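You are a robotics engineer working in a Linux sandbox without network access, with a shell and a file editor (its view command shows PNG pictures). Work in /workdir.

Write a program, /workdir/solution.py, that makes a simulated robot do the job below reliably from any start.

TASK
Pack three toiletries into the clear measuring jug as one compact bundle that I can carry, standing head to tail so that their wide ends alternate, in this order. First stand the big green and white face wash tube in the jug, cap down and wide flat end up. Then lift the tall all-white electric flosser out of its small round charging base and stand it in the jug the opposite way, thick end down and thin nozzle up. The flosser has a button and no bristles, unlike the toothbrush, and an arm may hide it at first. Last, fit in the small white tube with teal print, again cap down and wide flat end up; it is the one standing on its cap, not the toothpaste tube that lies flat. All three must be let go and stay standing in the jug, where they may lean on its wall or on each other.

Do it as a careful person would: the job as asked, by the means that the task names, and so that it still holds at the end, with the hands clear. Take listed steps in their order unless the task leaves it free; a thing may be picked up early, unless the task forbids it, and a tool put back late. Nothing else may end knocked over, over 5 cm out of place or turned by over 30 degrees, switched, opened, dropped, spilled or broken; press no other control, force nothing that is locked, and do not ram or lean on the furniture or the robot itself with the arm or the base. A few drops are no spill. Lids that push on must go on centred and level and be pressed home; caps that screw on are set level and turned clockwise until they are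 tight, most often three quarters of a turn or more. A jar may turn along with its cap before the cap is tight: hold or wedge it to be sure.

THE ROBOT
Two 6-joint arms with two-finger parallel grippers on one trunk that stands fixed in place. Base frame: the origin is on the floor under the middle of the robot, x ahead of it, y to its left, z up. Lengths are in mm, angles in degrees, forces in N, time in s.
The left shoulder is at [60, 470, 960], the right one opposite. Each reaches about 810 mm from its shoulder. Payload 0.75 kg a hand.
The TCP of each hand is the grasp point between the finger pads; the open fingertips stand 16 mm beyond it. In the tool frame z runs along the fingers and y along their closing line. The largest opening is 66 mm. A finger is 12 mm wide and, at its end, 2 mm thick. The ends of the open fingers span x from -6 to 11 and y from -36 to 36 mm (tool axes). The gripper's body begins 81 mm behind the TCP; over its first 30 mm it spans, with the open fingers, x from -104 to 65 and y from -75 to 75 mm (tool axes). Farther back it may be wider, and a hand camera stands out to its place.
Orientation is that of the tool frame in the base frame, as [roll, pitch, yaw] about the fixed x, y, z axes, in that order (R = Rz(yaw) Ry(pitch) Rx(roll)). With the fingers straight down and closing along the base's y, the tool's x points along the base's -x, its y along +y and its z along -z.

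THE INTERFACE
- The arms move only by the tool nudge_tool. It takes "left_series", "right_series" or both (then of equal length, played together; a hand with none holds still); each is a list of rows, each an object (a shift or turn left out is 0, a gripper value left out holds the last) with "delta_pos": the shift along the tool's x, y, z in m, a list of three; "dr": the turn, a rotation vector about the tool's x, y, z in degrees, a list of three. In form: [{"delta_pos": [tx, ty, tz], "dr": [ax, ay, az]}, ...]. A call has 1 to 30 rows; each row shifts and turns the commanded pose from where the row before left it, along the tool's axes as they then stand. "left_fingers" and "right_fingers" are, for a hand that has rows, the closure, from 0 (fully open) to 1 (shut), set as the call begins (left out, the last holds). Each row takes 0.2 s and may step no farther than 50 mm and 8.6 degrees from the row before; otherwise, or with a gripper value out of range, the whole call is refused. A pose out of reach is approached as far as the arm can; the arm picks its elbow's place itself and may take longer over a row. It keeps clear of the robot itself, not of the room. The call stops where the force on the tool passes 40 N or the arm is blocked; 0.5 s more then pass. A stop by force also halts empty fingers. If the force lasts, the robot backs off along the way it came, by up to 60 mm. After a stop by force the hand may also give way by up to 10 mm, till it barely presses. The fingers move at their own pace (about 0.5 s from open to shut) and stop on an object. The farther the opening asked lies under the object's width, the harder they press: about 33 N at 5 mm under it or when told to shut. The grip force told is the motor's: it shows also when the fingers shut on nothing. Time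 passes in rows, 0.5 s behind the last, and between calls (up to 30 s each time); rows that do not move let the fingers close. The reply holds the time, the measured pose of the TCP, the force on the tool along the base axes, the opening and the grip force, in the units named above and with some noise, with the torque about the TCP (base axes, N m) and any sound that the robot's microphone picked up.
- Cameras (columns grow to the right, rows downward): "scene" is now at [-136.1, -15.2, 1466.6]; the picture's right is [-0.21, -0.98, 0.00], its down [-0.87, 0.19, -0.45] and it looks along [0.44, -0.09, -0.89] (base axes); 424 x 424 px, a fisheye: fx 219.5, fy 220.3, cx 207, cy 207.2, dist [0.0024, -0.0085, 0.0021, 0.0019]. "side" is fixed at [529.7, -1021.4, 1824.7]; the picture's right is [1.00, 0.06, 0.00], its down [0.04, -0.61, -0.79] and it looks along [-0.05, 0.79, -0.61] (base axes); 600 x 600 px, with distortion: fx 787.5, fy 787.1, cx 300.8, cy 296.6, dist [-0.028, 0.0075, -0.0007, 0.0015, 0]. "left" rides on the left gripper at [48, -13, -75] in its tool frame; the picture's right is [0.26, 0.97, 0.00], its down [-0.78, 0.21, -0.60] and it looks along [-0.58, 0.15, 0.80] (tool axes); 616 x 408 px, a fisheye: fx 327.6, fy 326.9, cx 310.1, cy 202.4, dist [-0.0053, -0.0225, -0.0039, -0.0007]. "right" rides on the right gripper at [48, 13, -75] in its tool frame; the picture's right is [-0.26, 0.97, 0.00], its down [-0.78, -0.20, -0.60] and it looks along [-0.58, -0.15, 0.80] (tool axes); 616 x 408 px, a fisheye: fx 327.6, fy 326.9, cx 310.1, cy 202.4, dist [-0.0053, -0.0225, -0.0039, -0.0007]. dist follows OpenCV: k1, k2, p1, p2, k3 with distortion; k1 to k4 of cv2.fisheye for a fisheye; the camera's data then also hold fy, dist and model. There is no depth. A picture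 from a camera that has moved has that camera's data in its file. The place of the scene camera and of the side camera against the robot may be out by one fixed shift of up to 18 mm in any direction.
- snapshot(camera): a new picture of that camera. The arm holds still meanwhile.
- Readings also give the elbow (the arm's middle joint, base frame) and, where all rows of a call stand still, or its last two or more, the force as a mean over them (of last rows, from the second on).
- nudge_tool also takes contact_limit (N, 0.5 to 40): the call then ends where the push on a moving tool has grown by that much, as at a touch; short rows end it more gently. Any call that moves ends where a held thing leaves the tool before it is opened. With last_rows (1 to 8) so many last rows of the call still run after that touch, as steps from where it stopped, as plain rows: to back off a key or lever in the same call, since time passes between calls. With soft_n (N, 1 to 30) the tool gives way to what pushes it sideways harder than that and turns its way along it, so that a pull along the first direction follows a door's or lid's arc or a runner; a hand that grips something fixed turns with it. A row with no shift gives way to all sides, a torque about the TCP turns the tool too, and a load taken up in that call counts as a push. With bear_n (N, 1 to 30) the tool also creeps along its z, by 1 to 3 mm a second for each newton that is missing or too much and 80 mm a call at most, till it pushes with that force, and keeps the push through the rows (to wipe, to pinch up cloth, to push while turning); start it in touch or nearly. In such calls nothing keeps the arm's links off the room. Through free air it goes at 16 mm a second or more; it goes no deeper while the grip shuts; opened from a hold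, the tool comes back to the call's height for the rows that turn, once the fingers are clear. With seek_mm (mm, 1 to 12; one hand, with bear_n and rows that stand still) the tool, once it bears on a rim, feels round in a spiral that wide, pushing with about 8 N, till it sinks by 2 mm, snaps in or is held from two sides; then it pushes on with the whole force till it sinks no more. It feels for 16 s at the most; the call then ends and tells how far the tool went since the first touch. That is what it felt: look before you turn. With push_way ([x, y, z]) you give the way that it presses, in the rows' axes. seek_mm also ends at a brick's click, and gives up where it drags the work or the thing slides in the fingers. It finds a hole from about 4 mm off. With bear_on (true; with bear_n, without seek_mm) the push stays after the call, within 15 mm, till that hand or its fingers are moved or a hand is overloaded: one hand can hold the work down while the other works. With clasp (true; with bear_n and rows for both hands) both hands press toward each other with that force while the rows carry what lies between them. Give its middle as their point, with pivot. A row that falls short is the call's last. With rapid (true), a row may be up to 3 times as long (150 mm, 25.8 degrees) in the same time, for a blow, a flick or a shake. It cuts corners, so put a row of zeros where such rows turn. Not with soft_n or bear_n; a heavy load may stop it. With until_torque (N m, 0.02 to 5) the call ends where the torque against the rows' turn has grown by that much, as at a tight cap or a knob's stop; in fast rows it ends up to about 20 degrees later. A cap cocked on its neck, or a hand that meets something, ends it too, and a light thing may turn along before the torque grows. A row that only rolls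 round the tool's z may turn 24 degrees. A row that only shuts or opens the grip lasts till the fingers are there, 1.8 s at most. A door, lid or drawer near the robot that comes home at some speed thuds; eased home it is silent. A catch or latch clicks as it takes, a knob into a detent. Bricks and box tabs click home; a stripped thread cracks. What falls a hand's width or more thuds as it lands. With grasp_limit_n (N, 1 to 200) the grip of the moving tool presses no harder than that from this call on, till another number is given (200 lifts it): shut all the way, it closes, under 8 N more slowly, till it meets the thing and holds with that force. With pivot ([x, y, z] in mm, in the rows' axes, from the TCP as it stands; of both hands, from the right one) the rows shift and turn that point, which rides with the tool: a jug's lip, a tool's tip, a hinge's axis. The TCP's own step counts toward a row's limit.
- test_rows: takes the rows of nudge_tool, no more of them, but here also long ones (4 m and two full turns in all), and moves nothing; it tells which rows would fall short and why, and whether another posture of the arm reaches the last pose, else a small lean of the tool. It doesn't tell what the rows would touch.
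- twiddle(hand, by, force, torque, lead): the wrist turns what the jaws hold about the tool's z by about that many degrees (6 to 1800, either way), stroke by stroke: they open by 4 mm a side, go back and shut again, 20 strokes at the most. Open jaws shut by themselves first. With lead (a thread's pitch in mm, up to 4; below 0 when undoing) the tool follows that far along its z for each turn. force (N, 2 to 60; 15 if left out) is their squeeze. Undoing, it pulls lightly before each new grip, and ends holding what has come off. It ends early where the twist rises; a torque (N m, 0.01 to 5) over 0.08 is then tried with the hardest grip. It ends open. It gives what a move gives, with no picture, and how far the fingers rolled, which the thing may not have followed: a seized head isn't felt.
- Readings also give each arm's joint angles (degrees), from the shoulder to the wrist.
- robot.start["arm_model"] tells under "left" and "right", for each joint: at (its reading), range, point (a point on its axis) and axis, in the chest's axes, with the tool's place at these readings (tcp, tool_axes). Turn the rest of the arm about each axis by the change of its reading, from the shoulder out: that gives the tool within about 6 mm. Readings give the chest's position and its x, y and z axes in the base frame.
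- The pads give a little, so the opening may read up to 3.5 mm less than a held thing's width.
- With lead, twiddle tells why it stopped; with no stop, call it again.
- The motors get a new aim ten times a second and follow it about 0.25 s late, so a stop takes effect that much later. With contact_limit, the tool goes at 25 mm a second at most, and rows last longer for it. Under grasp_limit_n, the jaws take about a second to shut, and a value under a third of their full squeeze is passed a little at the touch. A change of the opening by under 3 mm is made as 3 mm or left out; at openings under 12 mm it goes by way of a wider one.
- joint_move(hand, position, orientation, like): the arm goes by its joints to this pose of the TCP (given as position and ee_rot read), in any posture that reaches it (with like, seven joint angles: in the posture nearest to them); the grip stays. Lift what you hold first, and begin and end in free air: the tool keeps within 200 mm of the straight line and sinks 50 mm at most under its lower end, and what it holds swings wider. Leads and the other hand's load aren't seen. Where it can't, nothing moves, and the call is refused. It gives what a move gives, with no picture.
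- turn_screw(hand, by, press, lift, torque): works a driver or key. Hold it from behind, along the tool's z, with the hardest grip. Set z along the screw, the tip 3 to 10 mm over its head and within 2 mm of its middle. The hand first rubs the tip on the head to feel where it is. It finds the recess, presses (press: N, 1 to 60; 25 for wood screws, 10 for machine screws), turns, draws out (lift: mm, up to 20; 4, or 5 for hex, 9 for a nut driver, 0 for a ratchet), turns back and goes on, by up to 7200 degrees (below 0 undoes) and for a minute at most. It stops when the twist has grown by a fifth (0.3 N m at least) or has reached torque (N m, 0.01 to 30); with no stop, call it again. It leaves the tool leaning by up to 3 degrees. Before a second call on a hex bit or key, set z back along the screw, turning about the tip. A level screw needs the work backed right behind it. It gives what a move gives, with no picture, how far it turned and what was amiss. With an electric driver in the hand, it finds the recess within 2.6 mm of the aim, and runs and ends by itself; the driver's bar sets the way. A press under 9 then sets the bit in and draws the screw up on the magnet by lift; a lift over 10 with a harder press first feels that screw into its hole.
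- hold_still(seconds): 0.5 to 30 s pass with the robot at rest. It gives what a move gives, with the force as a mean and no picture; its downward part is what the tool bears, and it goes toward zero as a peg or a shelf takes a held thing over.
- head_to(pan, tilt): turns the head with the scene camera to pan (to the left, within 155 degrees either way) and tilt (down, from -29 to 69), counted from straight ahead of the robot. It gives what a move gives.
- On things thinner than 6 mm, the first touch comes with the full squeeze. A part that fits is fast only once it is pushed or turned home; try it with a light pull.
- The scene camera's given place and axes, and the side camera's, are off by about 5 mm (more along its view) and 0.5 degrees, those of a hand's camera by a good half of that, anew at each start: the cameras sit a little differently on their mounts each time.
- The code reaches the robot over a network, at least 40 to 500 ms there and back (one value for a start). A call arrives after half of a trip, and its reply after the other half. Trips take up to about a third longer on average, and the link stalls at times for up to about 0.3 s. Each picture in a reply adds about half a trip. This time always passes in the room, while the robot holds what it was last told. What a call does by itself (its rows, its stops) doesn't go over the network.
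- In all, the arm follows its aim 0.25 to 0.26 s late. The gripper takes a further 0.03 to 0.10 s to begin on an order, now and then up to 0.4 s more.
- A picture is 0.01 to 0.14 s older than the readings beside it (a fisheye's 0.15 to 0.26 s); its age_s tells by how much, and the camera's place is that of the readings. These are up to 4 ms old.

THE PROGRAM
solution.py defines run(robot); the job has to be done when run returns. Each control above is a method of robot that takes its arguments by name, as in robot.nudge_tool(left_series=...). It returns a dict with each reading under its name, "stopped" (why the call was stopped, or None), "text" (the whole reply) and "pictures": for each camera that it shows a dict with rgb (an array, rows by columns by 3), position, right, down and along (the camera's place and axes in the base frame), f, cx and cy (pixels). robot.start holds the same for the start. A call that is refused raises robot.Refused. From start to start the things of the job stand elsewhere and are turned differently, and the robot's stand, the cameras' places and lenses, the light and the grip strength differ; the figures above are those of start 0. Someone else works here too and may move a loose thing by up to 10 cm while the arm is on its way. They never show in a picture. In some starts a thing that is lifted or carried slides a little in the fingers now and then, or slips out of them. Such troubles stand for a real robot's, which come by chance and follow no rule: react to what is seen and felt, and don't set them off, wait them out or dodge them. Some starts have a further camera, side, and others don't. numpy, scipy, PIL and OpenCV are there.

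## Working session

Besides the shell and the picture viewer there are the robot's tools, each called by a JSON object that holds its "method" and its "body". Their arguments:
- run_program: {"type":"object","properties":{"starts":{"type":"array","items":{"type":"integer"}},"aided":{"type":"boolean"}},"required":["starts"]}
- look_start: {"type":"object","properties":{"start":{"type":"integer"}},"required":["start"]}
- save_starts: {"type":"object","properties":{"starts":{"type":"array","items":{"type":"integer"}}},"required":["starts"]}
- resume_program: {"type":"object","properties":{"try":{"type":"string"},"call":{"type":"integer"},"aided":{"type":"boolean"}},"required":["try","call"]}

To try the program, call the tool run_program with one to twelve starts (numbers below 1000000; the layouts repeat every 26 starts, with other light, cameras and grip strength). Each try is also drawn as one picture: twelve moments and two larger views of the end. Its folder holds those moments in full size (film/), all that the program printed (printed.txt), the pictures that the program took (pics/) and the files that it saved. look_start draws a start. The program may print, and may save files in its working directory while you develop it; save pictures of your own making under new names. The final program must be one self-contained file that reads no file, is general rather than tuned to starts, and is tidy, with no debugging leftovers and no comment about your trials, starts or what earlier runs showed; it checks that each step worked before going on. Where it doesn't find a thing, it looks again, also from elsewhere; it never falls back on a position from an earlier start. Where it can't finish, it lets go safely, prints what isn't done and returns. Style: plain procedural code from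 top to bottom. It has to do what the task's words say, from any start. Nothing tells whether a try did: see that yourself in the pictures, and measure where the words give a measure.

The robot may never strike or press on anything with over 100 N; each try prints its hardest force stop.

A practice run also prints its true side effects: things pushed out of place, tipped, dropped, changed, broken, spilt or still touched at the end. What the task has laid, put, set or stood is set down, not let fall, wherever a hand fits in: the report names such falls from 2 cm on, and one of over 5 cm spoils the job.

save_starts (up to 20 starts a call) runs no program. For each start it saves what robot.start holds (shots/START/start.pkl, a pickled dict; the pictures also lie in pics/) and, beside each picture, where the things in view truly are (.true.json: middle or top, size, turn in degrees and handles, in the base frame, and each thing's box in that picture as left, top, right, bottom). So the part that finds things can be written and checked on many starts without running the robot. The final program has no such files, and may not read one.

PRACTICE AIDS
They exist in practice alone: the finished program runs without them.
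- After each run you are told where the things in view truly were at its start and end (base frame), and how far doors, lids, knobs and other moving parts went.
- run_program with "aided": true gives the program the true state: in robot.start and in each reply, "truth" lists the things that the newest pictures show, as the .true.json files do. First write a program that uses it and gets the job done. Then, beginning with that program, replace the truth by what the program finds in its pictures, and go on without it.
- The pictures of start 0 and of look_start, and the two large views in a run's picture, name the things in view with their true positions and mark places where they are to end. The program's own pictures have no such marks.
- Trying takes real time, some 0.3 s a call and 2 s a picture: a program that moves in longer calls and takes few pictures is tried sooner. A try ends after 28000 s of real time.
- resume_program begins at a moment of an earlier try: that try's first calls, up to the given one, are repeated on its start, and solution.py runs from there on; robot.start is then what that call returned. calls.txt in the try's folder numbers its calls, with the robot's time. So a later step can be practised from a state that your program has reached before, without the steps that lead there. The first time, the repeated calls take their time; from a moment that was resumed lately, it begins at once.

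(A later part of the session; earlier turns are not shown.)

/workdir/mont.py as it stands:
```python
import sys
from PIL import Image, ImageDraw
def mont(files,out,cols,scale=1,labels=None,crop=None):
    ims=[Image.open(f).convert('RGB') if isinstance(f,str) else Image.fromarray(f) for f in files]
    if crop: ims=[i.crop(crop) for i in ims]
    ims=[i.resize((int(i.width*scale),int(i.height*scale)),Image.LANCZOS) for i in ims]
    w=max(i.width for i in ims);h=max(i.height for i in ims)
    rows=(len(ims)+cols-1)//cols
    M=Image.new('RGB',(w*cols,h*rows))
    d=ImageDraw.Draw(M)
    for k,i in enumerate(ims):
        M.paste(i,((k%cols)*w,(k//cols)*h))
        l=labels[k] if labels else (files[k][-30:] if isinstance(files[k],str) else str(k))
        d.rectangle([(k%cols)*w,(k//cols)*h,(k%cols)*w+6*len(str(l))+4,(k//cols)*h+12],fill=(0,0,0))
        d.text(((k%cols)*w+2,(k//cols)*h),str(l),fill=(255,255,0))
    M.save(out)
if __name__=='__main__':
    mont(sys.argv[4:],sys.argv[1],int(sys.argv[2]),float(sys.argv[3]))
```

View /workdir/v/a.png

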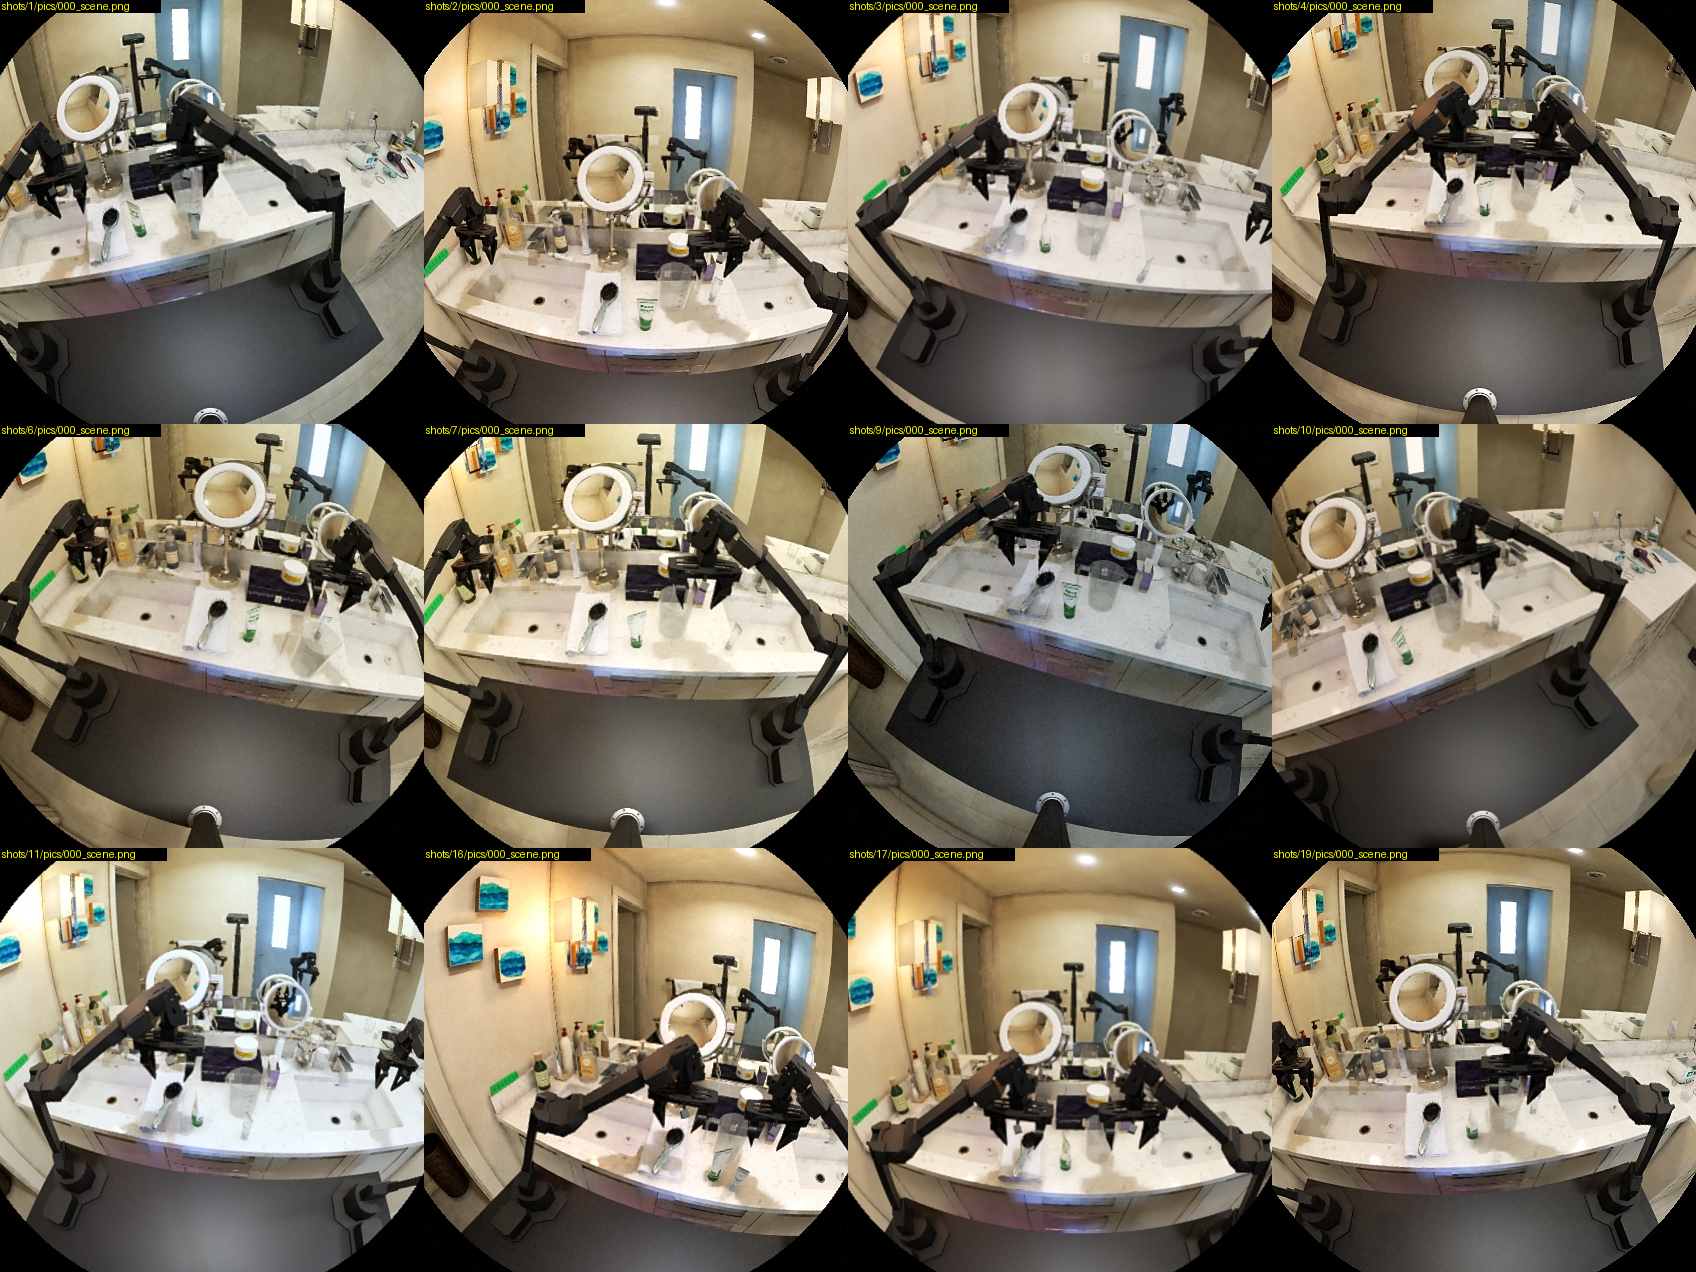

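View /workdir/v/b.png

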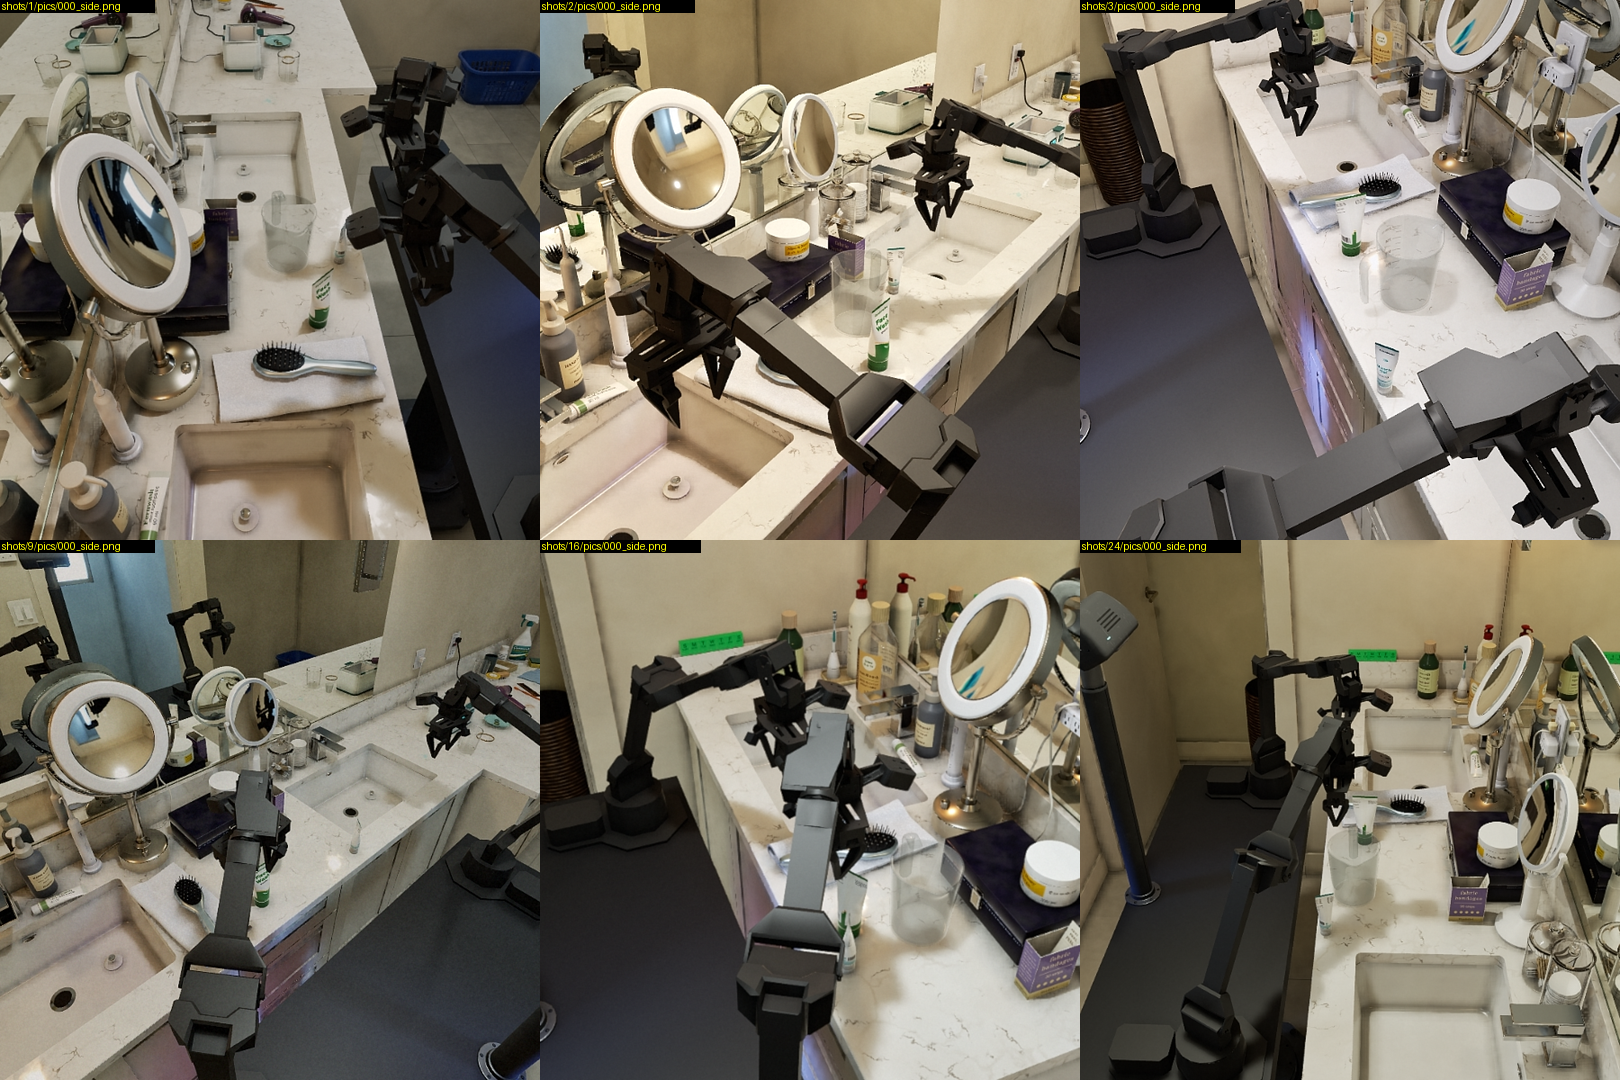

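```bash
cd /workdir; cat > solution.py <<'E'
import numpy as np, time, pickle
from scipy.spatial.transform import Rotation as Rot
np.set_printoptions(precision=1,suppress=True,linewidth=200)
def pose(r,h): return np.array(r[h+'_position']), Rot.from_euler('xyz',r[h+'_ee_rot'],degrees=True).as_matrix()
def tool(az,tilt,roll=0):
    # tilt: degrees below the horizontal of tool z, az: heading
    R=Rot.from_euler('xyz',[180,0,180],degrees=True)
    return (Rot.from_euler('z',az,degrees=True)*Rot.from_euler('y',-(90-tilt),degrees=True)*R*Rot.from_euler('z',roll,degrees=True)).as_matrix()
def rows(p0,R0,p1,R1,step=30,turn=6):
    rv=Rot.from_matrix(R0.T@R1).as_rotvec(degrees=True)
    n=int(max(1,np.ceil(np.linalg.norm(p1-p0)/step),np.ceil(np.linalg.norm(rv)/turn)))
    out=[];R=R0
    for k in range(n):
        out.append({'delta_pos':list(map(float,R.T@(p1-p0)/n/1000)),'dr':list(map(float,rv/n))})
        R=R@Rot.from_rotvec(rv/n,degrees=True).as_matrix()
    return out
def run(robot):
    r=robot.start
    print([a for a in dir(robot) if not a.startswith('_')])
    cmd={h:pose(r,h) for h in('left','right')}
    def go(h,p,R):
        p=np.array(p,float)
        t=time.time()
        r=robot.nudge_tool(**{h+'_series':rows(*cmd[h],p,R)})
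        cmd[h]=(p,R)
        q,Q=pose(r,h)
        print(h,'to',p,'err',q-p,Rot.from_matrix(Q@R.T).as_rotvec(degrees=True),'F',r[h+'_force'],r['stopped'],list(r['pictures']),r['clock'],round(time.time()-t,1),r[h+'_joint angles'])
        return r
    for i in range(3):
        r=go('left',*cmd['left'])
    print(r['text']); print([k for k in r])
    print(robot.test_rows(left_series=rows(*cmd['left'],np.array([900,400,1100.]),tool(0,30)))['text'])
    go('left',[330,450,1180],tool(0,60))
    go('right',[300,-450,1180],tool(0,90))
    r=robot.head_to(pan=0,tilt=40); print(r['text'],list(r['pictures']))
    r=robot.snapshot(camera='scene'); print(r['text'],list(r['pictures']))
    go('left',[480,400,1150],tool(-10,45))
    go('left',[560,380,1100],tool(-12,35))
    go('left',[620,350,1060],tool(-12,25))
    go('left',[680,340,1060],tool(-12,25))
    go('left',[680,340,1060],tool(-12,25))
    r=robot.snapshot(camera='side')
    r=robot.snapshot(camera='scene')
    go('left',[620,350,1060],tool(-12,25))
    go('left',[560,520,1150],tool(-30,45))
    go('left',[450,520,1200],tool(30,45))
E
```

```text
(no output)
```

{"method": "run_program", "body": {"starts": [0], "aided": true}}

```text
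start 0: the program ran to its end; ended at 23 s after 18 calls; force stops 0; side effects: none; picture: runs/003_start0/film.png
truly, at the start (base frame, mm): face wash tube middle [416.0, 7.0, 970.0], turned -170.0 degrees; jug top [378.0, -138.0, 904.0], turned -84.0 degrees; power flosser middle [778.0, 316.0, 1036.0], turned -78.0 degrees; muscle gel tube middle [410.0, -314.0, 956.0], turned 122.0 degrees; measuring jug middle [380.0, -153.0, 972.0], turned -84.0 degrees; hairbrush middle [444.0, 172.0, 930.0], turned -7.0 degrees; white face cloth middle [479.0, 190.0, 907.0], its own corners [[336.0, 98.0, 905.0], [340.0, 102.0, 910.0], [639.0, 136.0, 908.0], [636.0, 139.0, 903.0]], 50% lying open; box clasp middle [602.0, -52.0, 944.0], turned to -0.0 degrees (shut 0.0, open 80.0); bandage box middle [628.0, -220.0, 951.0], turned -90.0 degrees; wrapped bandage middle [633.0, -219.0, 944.0], its own corners [[591.0, -204.0, 902.0], [591.0, -234.0, 902.0], [662.0, -234.0, 996.0], [662.0, -204.0, 996.0]], 68% lying open; wrapped bandage middle [639.0, -221.0, 949.0], its own corners [[602.0, -206.0, 902.0], [602.0, -236.0, 902.0], [665.0, -236.0, 1004.0], [665.0, -206.0, 1004.0]], 60% lying open; wrapped bandage middle [645.0, -219.0, 954.0], its own corners [[614.0, -204.0, 902.0], [614.0, -234.0, 902.0], [667.0, -234.0, 1010.0], [667.0, -204.0, 1010.0]], 49% lying open; wrapped bandage middle [649.0, -221.0, 957.0], its own corners [[622.0, -206.0, 902.0], [622.0, -236.0, 902.0], [668.0, -236.0, 1014.0], [668.0, -206.0, 1014.0]], 45% lying open
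truly, at the end (base frame, mm): face wash tube middle [416.0, 7.0, 970.0], turned -170.0 degrees; jug top [378.0, -138.0, 904.0], turned -84.0 degrees; power flosser middle [778.0, 316.0, 1036.0], turned -78.0 degrees; muscle gel tube middle [410.0, -314.0, 956.0], turned 122.0 degrees; corner tap lever middle [751.0, 538.0, 1010.0], turned to -0.0 degrees (shut 0.0, open 24.0); soap pump middle [780.0, 442.0, 1095.0], slid to -0.0 (shut 0.0, open 12.0); mouthwash cap middle [769.0, 700.0, 1147.0], turned -66.0 degrees; measuring jug middle [380.0, -153.0, 972.0], turned -84.0 degrees; toothpaste cap middle [723.0, 480.0, 912.0], turned 88.0 degrees; rinse cap middle [600.0, 878.0, 1083.0], turned -28.0 degrees; toothpaste tube middle [721.0, 420.0, 912.0], turned 88.0 degrees; hand soap bottle middle [782.0, 442.0, 982.0], turned -70.0 degrees; flosser button middle [764.0, 313.0, 1039.0], slid to -0.0 (shut 0.0, open 2.0); mouthwash bottle middle [769.0, 700.0, 1031.0], turned -66.0 degrees; oral rinse bottle middle [600.0, 878.0, 995.0], turned -28.0 degrees; white face cloth middle [479.0, 190.0, 907.0], its own corners [[336.0, 98.0, 905.0], [340.0, 102.0, 910.0], [639.0, 136.0, 908.0], [636.0, 139.0, 903.0]], 50% lying open
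truly, parts that move: box clasp turns from 0 (shut) to 80 (open) degrees: -0 at the start, -0 to -0 on the way, -0 at the end; soap pump slides from 0 (shut) to 12 (open) mm: -0 at the start, -0 to -0 on the way, -0 at the end; flosser button slides from 0 (shut) to 2 (open) mm: -0 at the start, -0 to -0 on the way, -0 at the end; corner tap lever turns from 0 (shut) to 24 (open) degrees: -0 at the start, -0 to -0 on the way, -0 at the end; mirror light knob turns from 0 (shut) to 90 (open) degrees: 0 at the start, 0 to 0 on the way, 0 at the end; lighted mirror head turns from -10 (shut) to 32 (open) degrees: 29.6 at the start, 29.6 to 29.6 on the way, 29.6 at the end; lotion pump slides from 0 (shut) to 12 (open) mm: -0 at the start, -0 to -0 on the way, -0 at the end; friday lid turns from 0 (shut) to 110 (open) degrees: -0 at the start, -0 to -0 on the way, -0 at the end
les', 'right_elbow', "left joints allow a turn about the tool's z of", 'chest position', 'chest axes', 'head pan, tilt', 'truth', 'pictures']
left hand would fall short: row 15, 16, 17, 18, 19, 20, 21, 22, 23, 24 (row 15: the arm is stretched; short by 20.0 mm and 2.0 degrees; no clear posture reaches the last pose from here)
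left to [ 330.  450. 1180.] err [ 1.3  2.6 -2.1] [-0.8  1.  -0.2] F [8.5, -1.1, 10.7] None [] 5.9 1.8 [4.8, -31.4, 0.0, 100.8, -1.5, 81.7, 4.5]
right to [ 300. -450. 1180.] err [ 3.6 -1.  -4.2] [ 0.5  0.7 -0. ] F [0.5, 0.4, -3.9] None [] 8.7 1.7 [4.1, -17.2, 0.0, 85.5, 0.6, 112.5, 4.2]
clock: 10.1
left_position: [331.3, 453.3, 1177.3]
left_ee_rot: [-178.9, 29.1, -179.6]
left_force: [8.9, -2.8, 12.0]
left_wrist_torque: [0.11, 0.46, 0.05]
left_opening: 66.0
left_grip_force: 0.1
left_joint angles: [4.4, -31.5, 0.0, 101.0, -1.3, 81.5, 4.3]
left_elbow: [-46.1, 478.0, 1247.2]
right_position: [303.3, -452.0, 1175.6]
right_ee_rot: [179.5, -0.7, 179.9]
right_force: [2.2, 1.2, -3.7]
right_wrist_torque: [-0.07, -0.3, -0.08]
right_opening: 66.0
right_grip_force: 0.0
right_joint angles: [3.8, -17.2, 0.0, 85.5, 0.6, 112.5, 4.1]
right_elbow: [27.9, -471.9, 1264.0]
chest position: [-0.1, -0.1, 960.1]
chest axes: [[1.0, 0.0, 0.0], [0.0, 1.0, 0.0], [0.0, 0.0, 1.0]]
head pan, tilt: [0.0, 40.0] []
taken ['scene']
left to [ 480.  400. 1150.] err [-5.6  3.3 -3.3] [-0.7  0.9  0.4] F [-11.5, 3.0, -7.5] None [] 12.1 1.1 [8.5, -14.7, 0.0, 100.0, 1.9, 50.6, -1.5]
left to [ 560.  380. 1100.] err [-2.5  1.6  2.9] [-0.8  0.5  0.3] F [-4.6, 1.1, 1.8] None [] 13.6 0.8 [9.0, -2.6, 0.0, 101.0, 6.1, 27.1, -6.3]
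left to [ 620.  350. 1060.] err [-2.8  0.8 -4.1] [-0.8  1.2 -0.1] F [-13.3, 1.4, 0.7] None [] 14.9 0.8 [11.8, 9.5, 0.0, 100.4, 6.8, 6.1, -6.0]
left to [ 680.  340. 1060.] err [-3.3 -1.5 -3.4] [-0.6  0.5 -0.3] F [-17.6, 3.5, -4.0] None [] 16.1 0.7 [11.8, 20.4, 0.0, 84.7, 4.1, 10.4, -3.6]
left to [ 680.  340. 1060.] err [-2.7 -1.6 -3.8] [-0.6  0.6 -0.2] F [-18.9, 3.9, -4.5] None [] 16.9 0.6 [11.8, 20.6, 0.0, 84.5, 4.1, 10.5, -3.6]
left to [ 620.  350. 1060.] err [  4.2   0.2 -16.4] [-0.4  2.  -0. ] F [17.6, -4.1, 0.5] None [] 18.6 0.8 [11.8, 11.6, 0.0, 99.4, 5.4, 6.0, -4.8]
left to [ 560.  520. 1150.] err [-2.2 -0.8 -4.9] [-1.2  0.3  0.3] F [-15.2, -6.3, -9.6] None [] 20.7 1.3 [-18.0, 7.4, 0.0, 75.8, 35.4, 67.7, -52.4]
left to [ 450.  520. 1200.] err [  5.5   2.9 -10.9] [-1.   1.  -0.1] F [8.7, 0.5, 1.5] None [] 23.3 1.5 [3.0, -14.3, 0.0, 91.2, -23.8, 66.3, 35.3]
```

```bash
cd /workdir; ls runs/003_start0 runs/003_start0/*/; head -c 3500 runs/003_start0/printed.txt; cat runs/003_start0/calls.txt | cut -c1-150 | head -5
```

```text
runs/003_start0:
calls.txt
film
film.png
pics
printed.txt
solution.py

runs/003_start0/film/:
00_0s.png
01_6s.png
02_6s.png
03_10s.png
04_10s.png
05_16s.png
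06_16s.png
07_17s.png
08_17s.png
09_23s.png
10_23s.png
11_23s.png

runs/003_start0/pics/:
000_left.json
000_left.png
000_right.json
000_right.png
000_scene.json
000_scene.png
000_side.json
000_side.png
009_scene.json
009_scene.png
016_side.json
016_side.png
017_scene.json
017_scene.png
['Refused', 'start']
left to [ 275.7   92.  1162.5] err [ 0.5 -0.8 -1.4] [0.  0.1 0. ] F [9.4, -14.6, 14.8] None [] 0.8 0.5 [60.3, 25.2, 0.0, 33.7, 0.0, 121.9, 60.2]
left to [ 275.7   92.  1162.5] err [ 0.5 -0.8 -1.4] [0.  0.1 0. ] F [9.8, -16.3, 15.8] None [] 1.7 0.5 [60.3, 25.2, 0.0, 33.7, 0.0, 121.9, 60.2]
left to [ 275.7   92.  1162.5] err [ 0.5 -0.8 -1.4] [0.  0.1 0. ] F [8.8, -15.5, 15.6] None [] 2.5 0.4 [60.3, 25.2, 0.0, 33.7, 0.0, 121.9, 60.2]
clock: 2.5
left_position: [276.2, 91.2, 1161.1]
left_ee_rot: [179.3, -0.4, -180.0]
left_force: [8.8, -15.5, 15.6]
left_mean force: [9.19, -15.17, 14.9]
left_wrist_torque: [0.39, 0.29, -0.05]
left_opening: 66.0
left_grip_force: 0.0
left_joint angles: [60.3, 25.2, 0.0, 33.7, 0.0, 121.9, 60.2]
left_elbow: [150.0, 312.0, 1205.9]
right_position: [253.6, -141.2, 1162.9]
right_ee_rot: [-179.3, -0.5, -180.0]
right_force: [-0.3, -2.6, -1.8]
right_mean force: [-0.62, -2.35, -2.39]
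right_wrist_torque: [0.1, 0.06, 0.06]
right_opening: 66.0
right_grip_force: 0.1
right_joint angles: [59.4, 9.5, 0.0, 57.7, 0.1, 113.6, 59.4]
right_elbow: [114.9, -377.3, 1246.0]
left joints allow a turn about the tool's z of: [230.0, -110.0]
chest position: [-0.1, -0.1, 960.1]
chest axes: [[1.0, 0.0, 0.0], [0.0, 1.0, 0.0], [0.0, 0.0, 1.0]]
head pan, tilt: [-12.1, 63.2]
['stopped', 'text', 'clock', 'left_position', 'left_ee_rot', 'left_force', 'left_mean force', 'left_wrist_torque', 'left_opening', 'left_grip_force', 'left_joint angles', 'left_elbow', 'right_position', 'right_ee_rot', 'right_force', 'right_mean force', 'right_wrist_torque', 'right_opening', 'right_grip_force', 'right_joint angles', 'right_elbow', "left joints allow a turn about the tool's z of", 'chest position', 'chest axes', 'head pan, tilt', 'truth', 'pictures']
left hand would fall short: row 15, 16, 17, 18, 19, 20, 21, 22, 23, 24 (row 15: the arm is stretched; short by 20.0 mm and 2.0 degrees; no clear posture reaches the last pose from here)
left to [ 330.  450. 1180.] err [ 1.3  2.6 -2.1] [-0.8  1.  -0.2] F [8.5, -1.1, 10.7] None [] 5.9 1.8 [4.8, -31.4, 0.0, 100.8, -1.5, 81.7, 4.5]
right to [ 300. -450. 1180.] err [ 3.6 -1.  -4.2] [ 0.5  0.7 -0. ] F [0.5, 0.4, -3.9] None [] 8.7 1.7 [4.1, -17.2, 0.0, 85.5, 0.6, 112.5, 4.2]
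clock: 10.1
left_position: [331.3, 453.3, 1177.3]
left_ee_rot: [-178.9, 29.1, -179.6]
left_force: [8.9, -2.8, 12.0]
left_wrist_torque: [0.11, 0.46, 0.05]
left_opening: 66.0
left_grip_force: 0.1
left_joint angles: [4.4, -31.5, 0.0, 101.0, -1.3, 81.5, 4.3]
left_elbow: [-46.1, 478.0, 1247.2]
right_position: [303.3, -452.0, 1175.6]
right_ee_rot: [179.5, -0.7, 179.9]
right_force: [2.2, 1.2, -3.7]
right_wrist_torque: [-0.07, -0.3, -0.08]
right_opening: 66.0
right_grip_force: 0.0
right_joint angles: [3.8, -17.2, 0.0, 85.5, 0.6, 112.5, 4.1]
right_elbow: [27.9, -471.9, 1264.0]
chest position: [-0.1, -0.1, 960.1]
chest axes: [[1.0, 0.0, 0.0], [0.0, 1.0, 0.0], [0.0, 0.0, 1.0]]
head pan, tilt: [0.0, 40.0] []
taken ['scene']
left to [ 480.  400. 1150.] err [-5.6  3.3 -3.3] [-0.7  0.9  0.4] F [-11.5, 3.0, -7.5] None [] 12.1 1.1 [8.5, -14.7, 0.0, 100.0, 1.9, 50.6, -1.5]
left to [ 560.  380. 1100.] err [-2.5  1.6  2.9] [-0.8  0.5  0.3] F [-4.6, 1.1, 1.8] None [] 13.6 0.8 [9.0, -2.6, 0.0, 101.0, 6.1, 27.1, -6.3]
left to [ 620.  350. 1060.] err [-2.8  0.8 -4.1] [-0.8  1.2 -0.1] F [-13.3, 1.4, 0.7] None [] 14.9 0.8 [11.8, 9.5, 0.0, 100.4, 6.8, 6.1, -6.0]
left to [ 680.  340. 1060.] err [-3.3 -1.5 -3.4] [-0.6  0.5 -0.3] F [-17.6, 3.5, -4.0] None [] 16.1 0.8 s nudge_tool
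2 1.7 s nudge_tool
3 2.5 s nudge_tool
4 2.6 s test_rows
5 5.9 s nudge_tool
```

View /workdir/runs/003_start0/film.png

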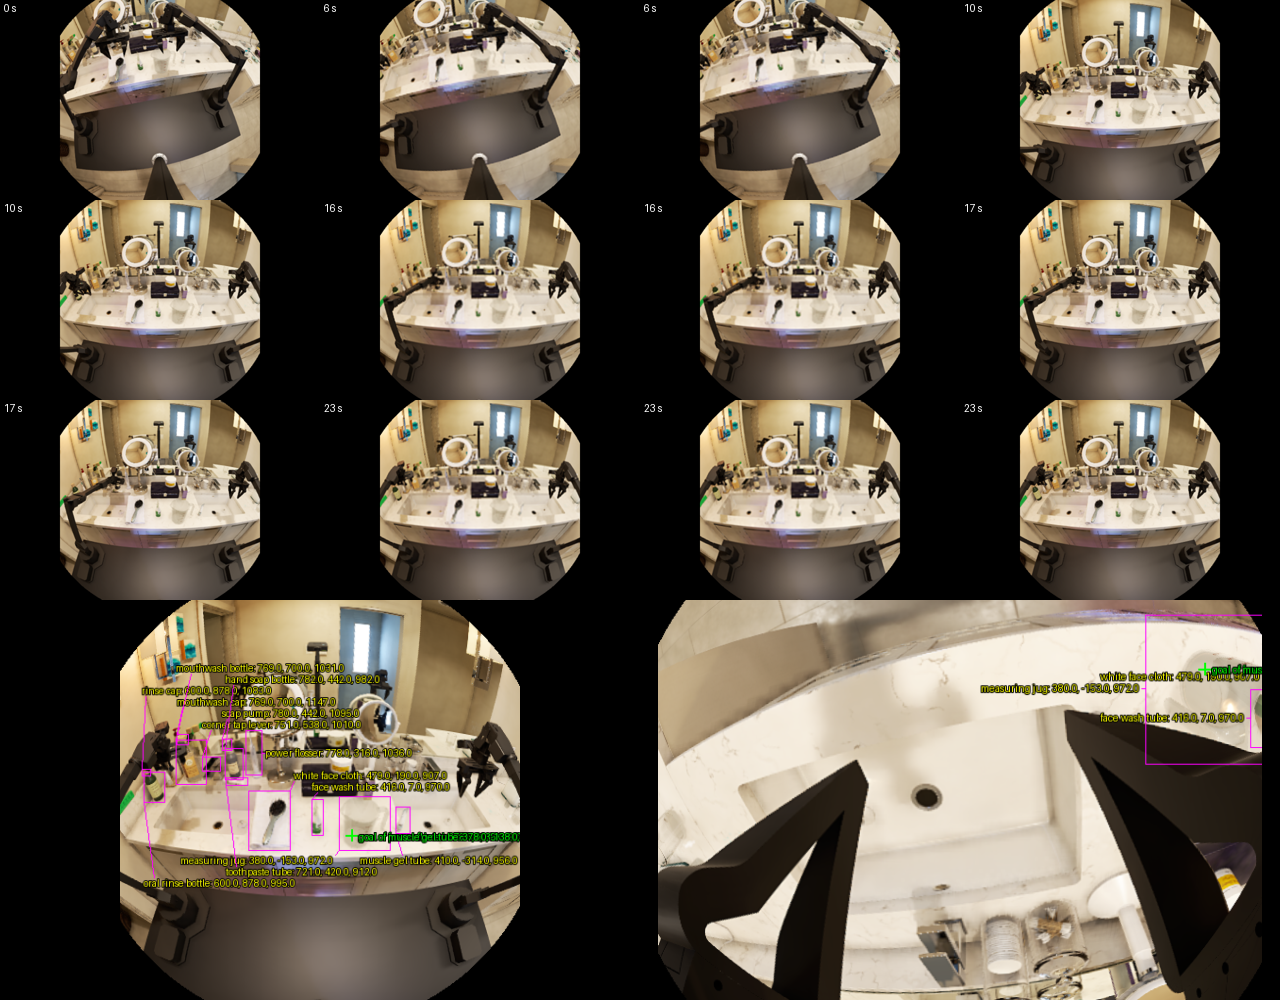

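```bash
cd /workdir
cat > solution.py <<'E'
import numpy as np, time, pickle
from scipy.spatial.transform import Rotation as Rot
np.set_printoptions(precision=1,suppress=True,linewidth=200)
def pose(r,h): return np.array(r[h+'_position']), Rot.from_euler('xyz',r[h+'_ee_rot'],degrees=True).as_matrix()
def tool(az,tilt,roll=0):
    R=Rot.from_euler('xyz',[180,0,180],degrees=True)
    return (Rot.from_euler('z',az,degrees=True)*Rot.from_euler('y',-(90-tilt),degrees=True)*R*Rot.from_euler('z',roll,degrees=True)).as_matrix()
def rows(p0,R0,p1,R1,step=30,turn=6):
    rv=Rot.from_matrix(R0.T@R1).as_rotvec(degrees=True)
    n=int(max(1,np.ceil(np.linalg.norm(p1-p0)/step),np.ceil(np.linalg.norm(rv)/turn)))
    out=[];R=R0
    for k in range(n):
        out.append({'delta_pos':list(map(float,R.T@(p1-p0)/n/1000)),'dr':list(map(float,rv/n))})
        R=R@Rot.from_rotvec(rv/n,degrees=True).as_matrix()
    return out
def run(robot):
    r=robot.start
    cmd={h:pose(r,h) for h in('left','right')}
    log=[]
    def go(h,p,R,snap=True,**k):
        p=np.array(p,float)
        r=robot.nudge_tool(**{h+'_series':rows(*cmd[h],p,R)+[{}]*2},**k)
        cmd[h]=(p,R)
        q,Q=pose(r,h)
        if r['stopped']: print(r['stopped'])
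        if snap:
            s=robot.snapshot(camera=h)
            log.append((h,r,s))
    go('left',[330,450,1180],tool(0,60),False)
    go('right',[300,-450,1180],tool(0,90),False)
    robot.head_to(pan=0,tilt=40)
    log.append(('scene',None,robot.snapshot(camera='scene')))
    go('left',[480,400,1150],tool(-10,55))
    go('left',[560,380,1100],tool(-12,45))
    go('left',[640,350,1080],tool(-12,35))
    go('left',[700,335,1070],tool(-12,25))
    go('left',[620,350,1060],tool(-12,25),False)
    go('left',[560,520,1150],tool(-40,55))
    go('left',[400,350,1150],tool(-60,70),False)
    go('left',[380,130,1100],tool(-80,70))
    go('left',[405,60,1075],tool(-80,85))
    go('left',[416,7,1065],tool(-80,90))
    go('left',[400,-80,1130],tool(-60,70))
    go('left',[330,450,1180],tool(0,60),False)
    go('right',[300,-330,1080],tool(30,80))
    go('right',[370,-335,1050],tool(32,85))
    go('right',[410,-314,1040],tool(32,90))
    go('right',[410,-314,1140],tool(32,90),False)
    go('right',[380,-138,1140],tool(45,90))
    go('right',[380,-138,1080],tool(45,90))
    go('right',[380,-138,1080],tool(45,90),right_fingers=1)
    pickle.dump(log,open('log.pkl','wb'))
E
```

```text
(no output)
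```

{"method": "run_program", "body": {"starts": [0], "aided": true}}

```text
start 0: the program ran to its end; ended at 49 s after 38 calls; force stops 0; side effects: none; picture: runs/004_start0/film.png
truly, at the start (base frame, mm): face wash tube middle [416.0, 7.0, 970.0], turned -170.0 degrees; jug top [378.0, -138.0, 904.0], turned -84.0 degrees; power flosser middle [778.0, 316.0, 1036.0], turned -78.0 degrees; muscle gel tube middle [410.0, -314.0, 956.0], turned 122.0 degrees; measuring jug middle [380.0, -153.0, 972.0], turned -84.0 degrees; hairbrush middle [444.0, 172.0, 930.0], turned -7.0 degrees; white face cloth middle [479.0, 190.0, 907.0], its own corners [[336.0, 98.0, 905.0], [340.0, 102.0, 910.0], [639.0, 136.0, 908.0], [636.0, 139.0, 903.0]], 50% lying open; box clasp middle [602.0, -52.0, 944.0], turned to -0.0 degrees (shut 0.0, open 80.0); bandage box middle [628.0, -220.0, 951.0], turned -90.0 degrees; wrapped bandage middle [633.0, -219.0, 944.0], its own corners [[591.0, -204.0, 902.0], [591.0, -234.0, 902.0], [662.0, -234.0, 996.0], [662.0, -204.0, 996.0]], 68% lying open; wrapped bandage middle [639.0, -221.0, 949.0], its own corners [[602.0, -206.0, 902.0], [602.0, -236.0, 902.0], [665.0, -236.0, 1004.0], [665.0, -206.0, 1004.0]], 60% lying open; wrapped bandage middle [645.0, -219.0, 954.0], its own corners [[614.0, -204.0, 902.0], [614.0, -234.0, 902.0], [667.0, -234.0, 1010.0], [667.0, -204.0, 1010.0]], 49% lying open; wrapped bandage middle [649.0, -221.0, 957.0], its own corners [[622.0, -206.0, 902.0], [622.0, -236.0, 902.0], [668.0, -236.0, 1014.0], [668.0, -206.0, 1014.0]], 45% lying open
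truly, at the end (base frame, mm): face wash tube middle [416.0, 7.0, 970.0], turned -170.0 degrees; jug top [378.0, -138.0, 904.0], turned -84.0 degrees; power flosser middle [778.0, 316.0, 1036.0], turned -78.0 degrees; muscle gel tube middle [410.0, -314.0, 956.0], turned 122.0 degrees; measuring jug middle [380.0, -153.0, 972.0], turned -84.0 degrees; box clasp middle [602.0, -52.0, 944.0], turned to -0.0 degrees (shut 0.0, open 80.0); bandage box middle [628.0, -220.0, 951.0], turned -90.0 degrees; wrapped bandage middle [633.0, -219.0, 944.0], its own corners [[591.0, -204.0, 902.0], [591.0, -234.0, 902.0], [662.0, -234.0, 996.0], [662.0, -204.0, 996.0]], 68% lying open; wrapped bandage middle [639.0, -221.0, 949.0], its own corners [[602.0, -206.0, 902.0], [602.0, -236.0, 902.0], [665.0, -236.0, 1004.0], [665.0, -206.0, 1004.0]], 60% lying open; wrapped bandage middle [645.0, -219.0, 954.0], its own corners [[614.0, -204.0, 902.0], [614.0, -234.0, 902.0], [667.0, -234.0, 1010.0], [667.0, -204.0, 1010.0]], 49% lying open; wrapped bandage middle [649.0, -221.0, 957.0], its own corners [[622.0, -206.0, 902.0], [622.0, -236.0, 902.0], [668.0, -236.0, 1014.0], [668.0, -206.0, 1014.0]], 45% lying open; mouthwash cap middle [769.0, 700.0, 1147.0], turned -66.0 degrees; tub lid middle [707.0, -104.0, 1038.0], turned -72.0 degrees; jewelry box lid middle [684.0, -51.0, 973.0], turned to -0.0 degrees (shut 0.0, open 92.0); body butter tub middle [707.0, -104.0, 1012.0], turned -72.0 degrees; soap pump middle [780.0, 442.0, 1095.0], slid to -0.0 (shut 0.0, open 12.0)
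truly, parts that move: box clasp turns from 0 (shut) to 80 (open) degrees: -0 at the start, -0 to -0 on the way, -0 at the end; soap pump slides from 0 (shut) to 12 (open) mm: -0 at the start, -0 to -0 on the way, -0 at the end; flosser button slides from 0 (shut) to 2 (open) mm: -0 at the start, -0 to -0 on the way, -0 at the end; corner tap lever turns from 0 (shut) to 24 (open) degrees: -0 at the start, -0 to -0 on the way, -0 at the end; mirror light knob turns from 0 (shut) to 90 (open) degrees: 0 at the start, 0 to 0 on the way, 0 at the end; lighted mirror head turns from -10 (shut) to 32 (open) degrees: 29.6 at the start, 29.6 to 29.6 on the way, 29.6 at the end; lotion pump slides from 0 (shut) to 12 (open) mm: -0 at the start, -0 to -0 on the way, -0 at the end; jewelry box lid turns from 0 (shut) to 92 (open) degrees: -0 at the start, -0 to -0 on the way, -0 at the end
```

```bash
cd /workdir; ls runs/004_start0/pics/*.png | xargs -n1 basename | tr '\n' ' '; L=($(ls runs/004_start0/pics/*_left.png | tail -n +2)); python3 mont.py v/a.png 3 1 ${L[@]}; python3 mont.py v/b.png 3 1 $(ls runs/004_start0/pics/*_right.png | tail -n +2)
```

```text
000_left.png 000_right.png 000_scene.png 000_side.png 005_scene.png 007_left.png 009_left.png 012_left.png 014_left.png 018_left.png 022_left.png 024_left.png 026_left.png 028_left.png 032_right.png 034_right.png 037_right.png 040_right.png 043_right.png 045_right.png 
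```

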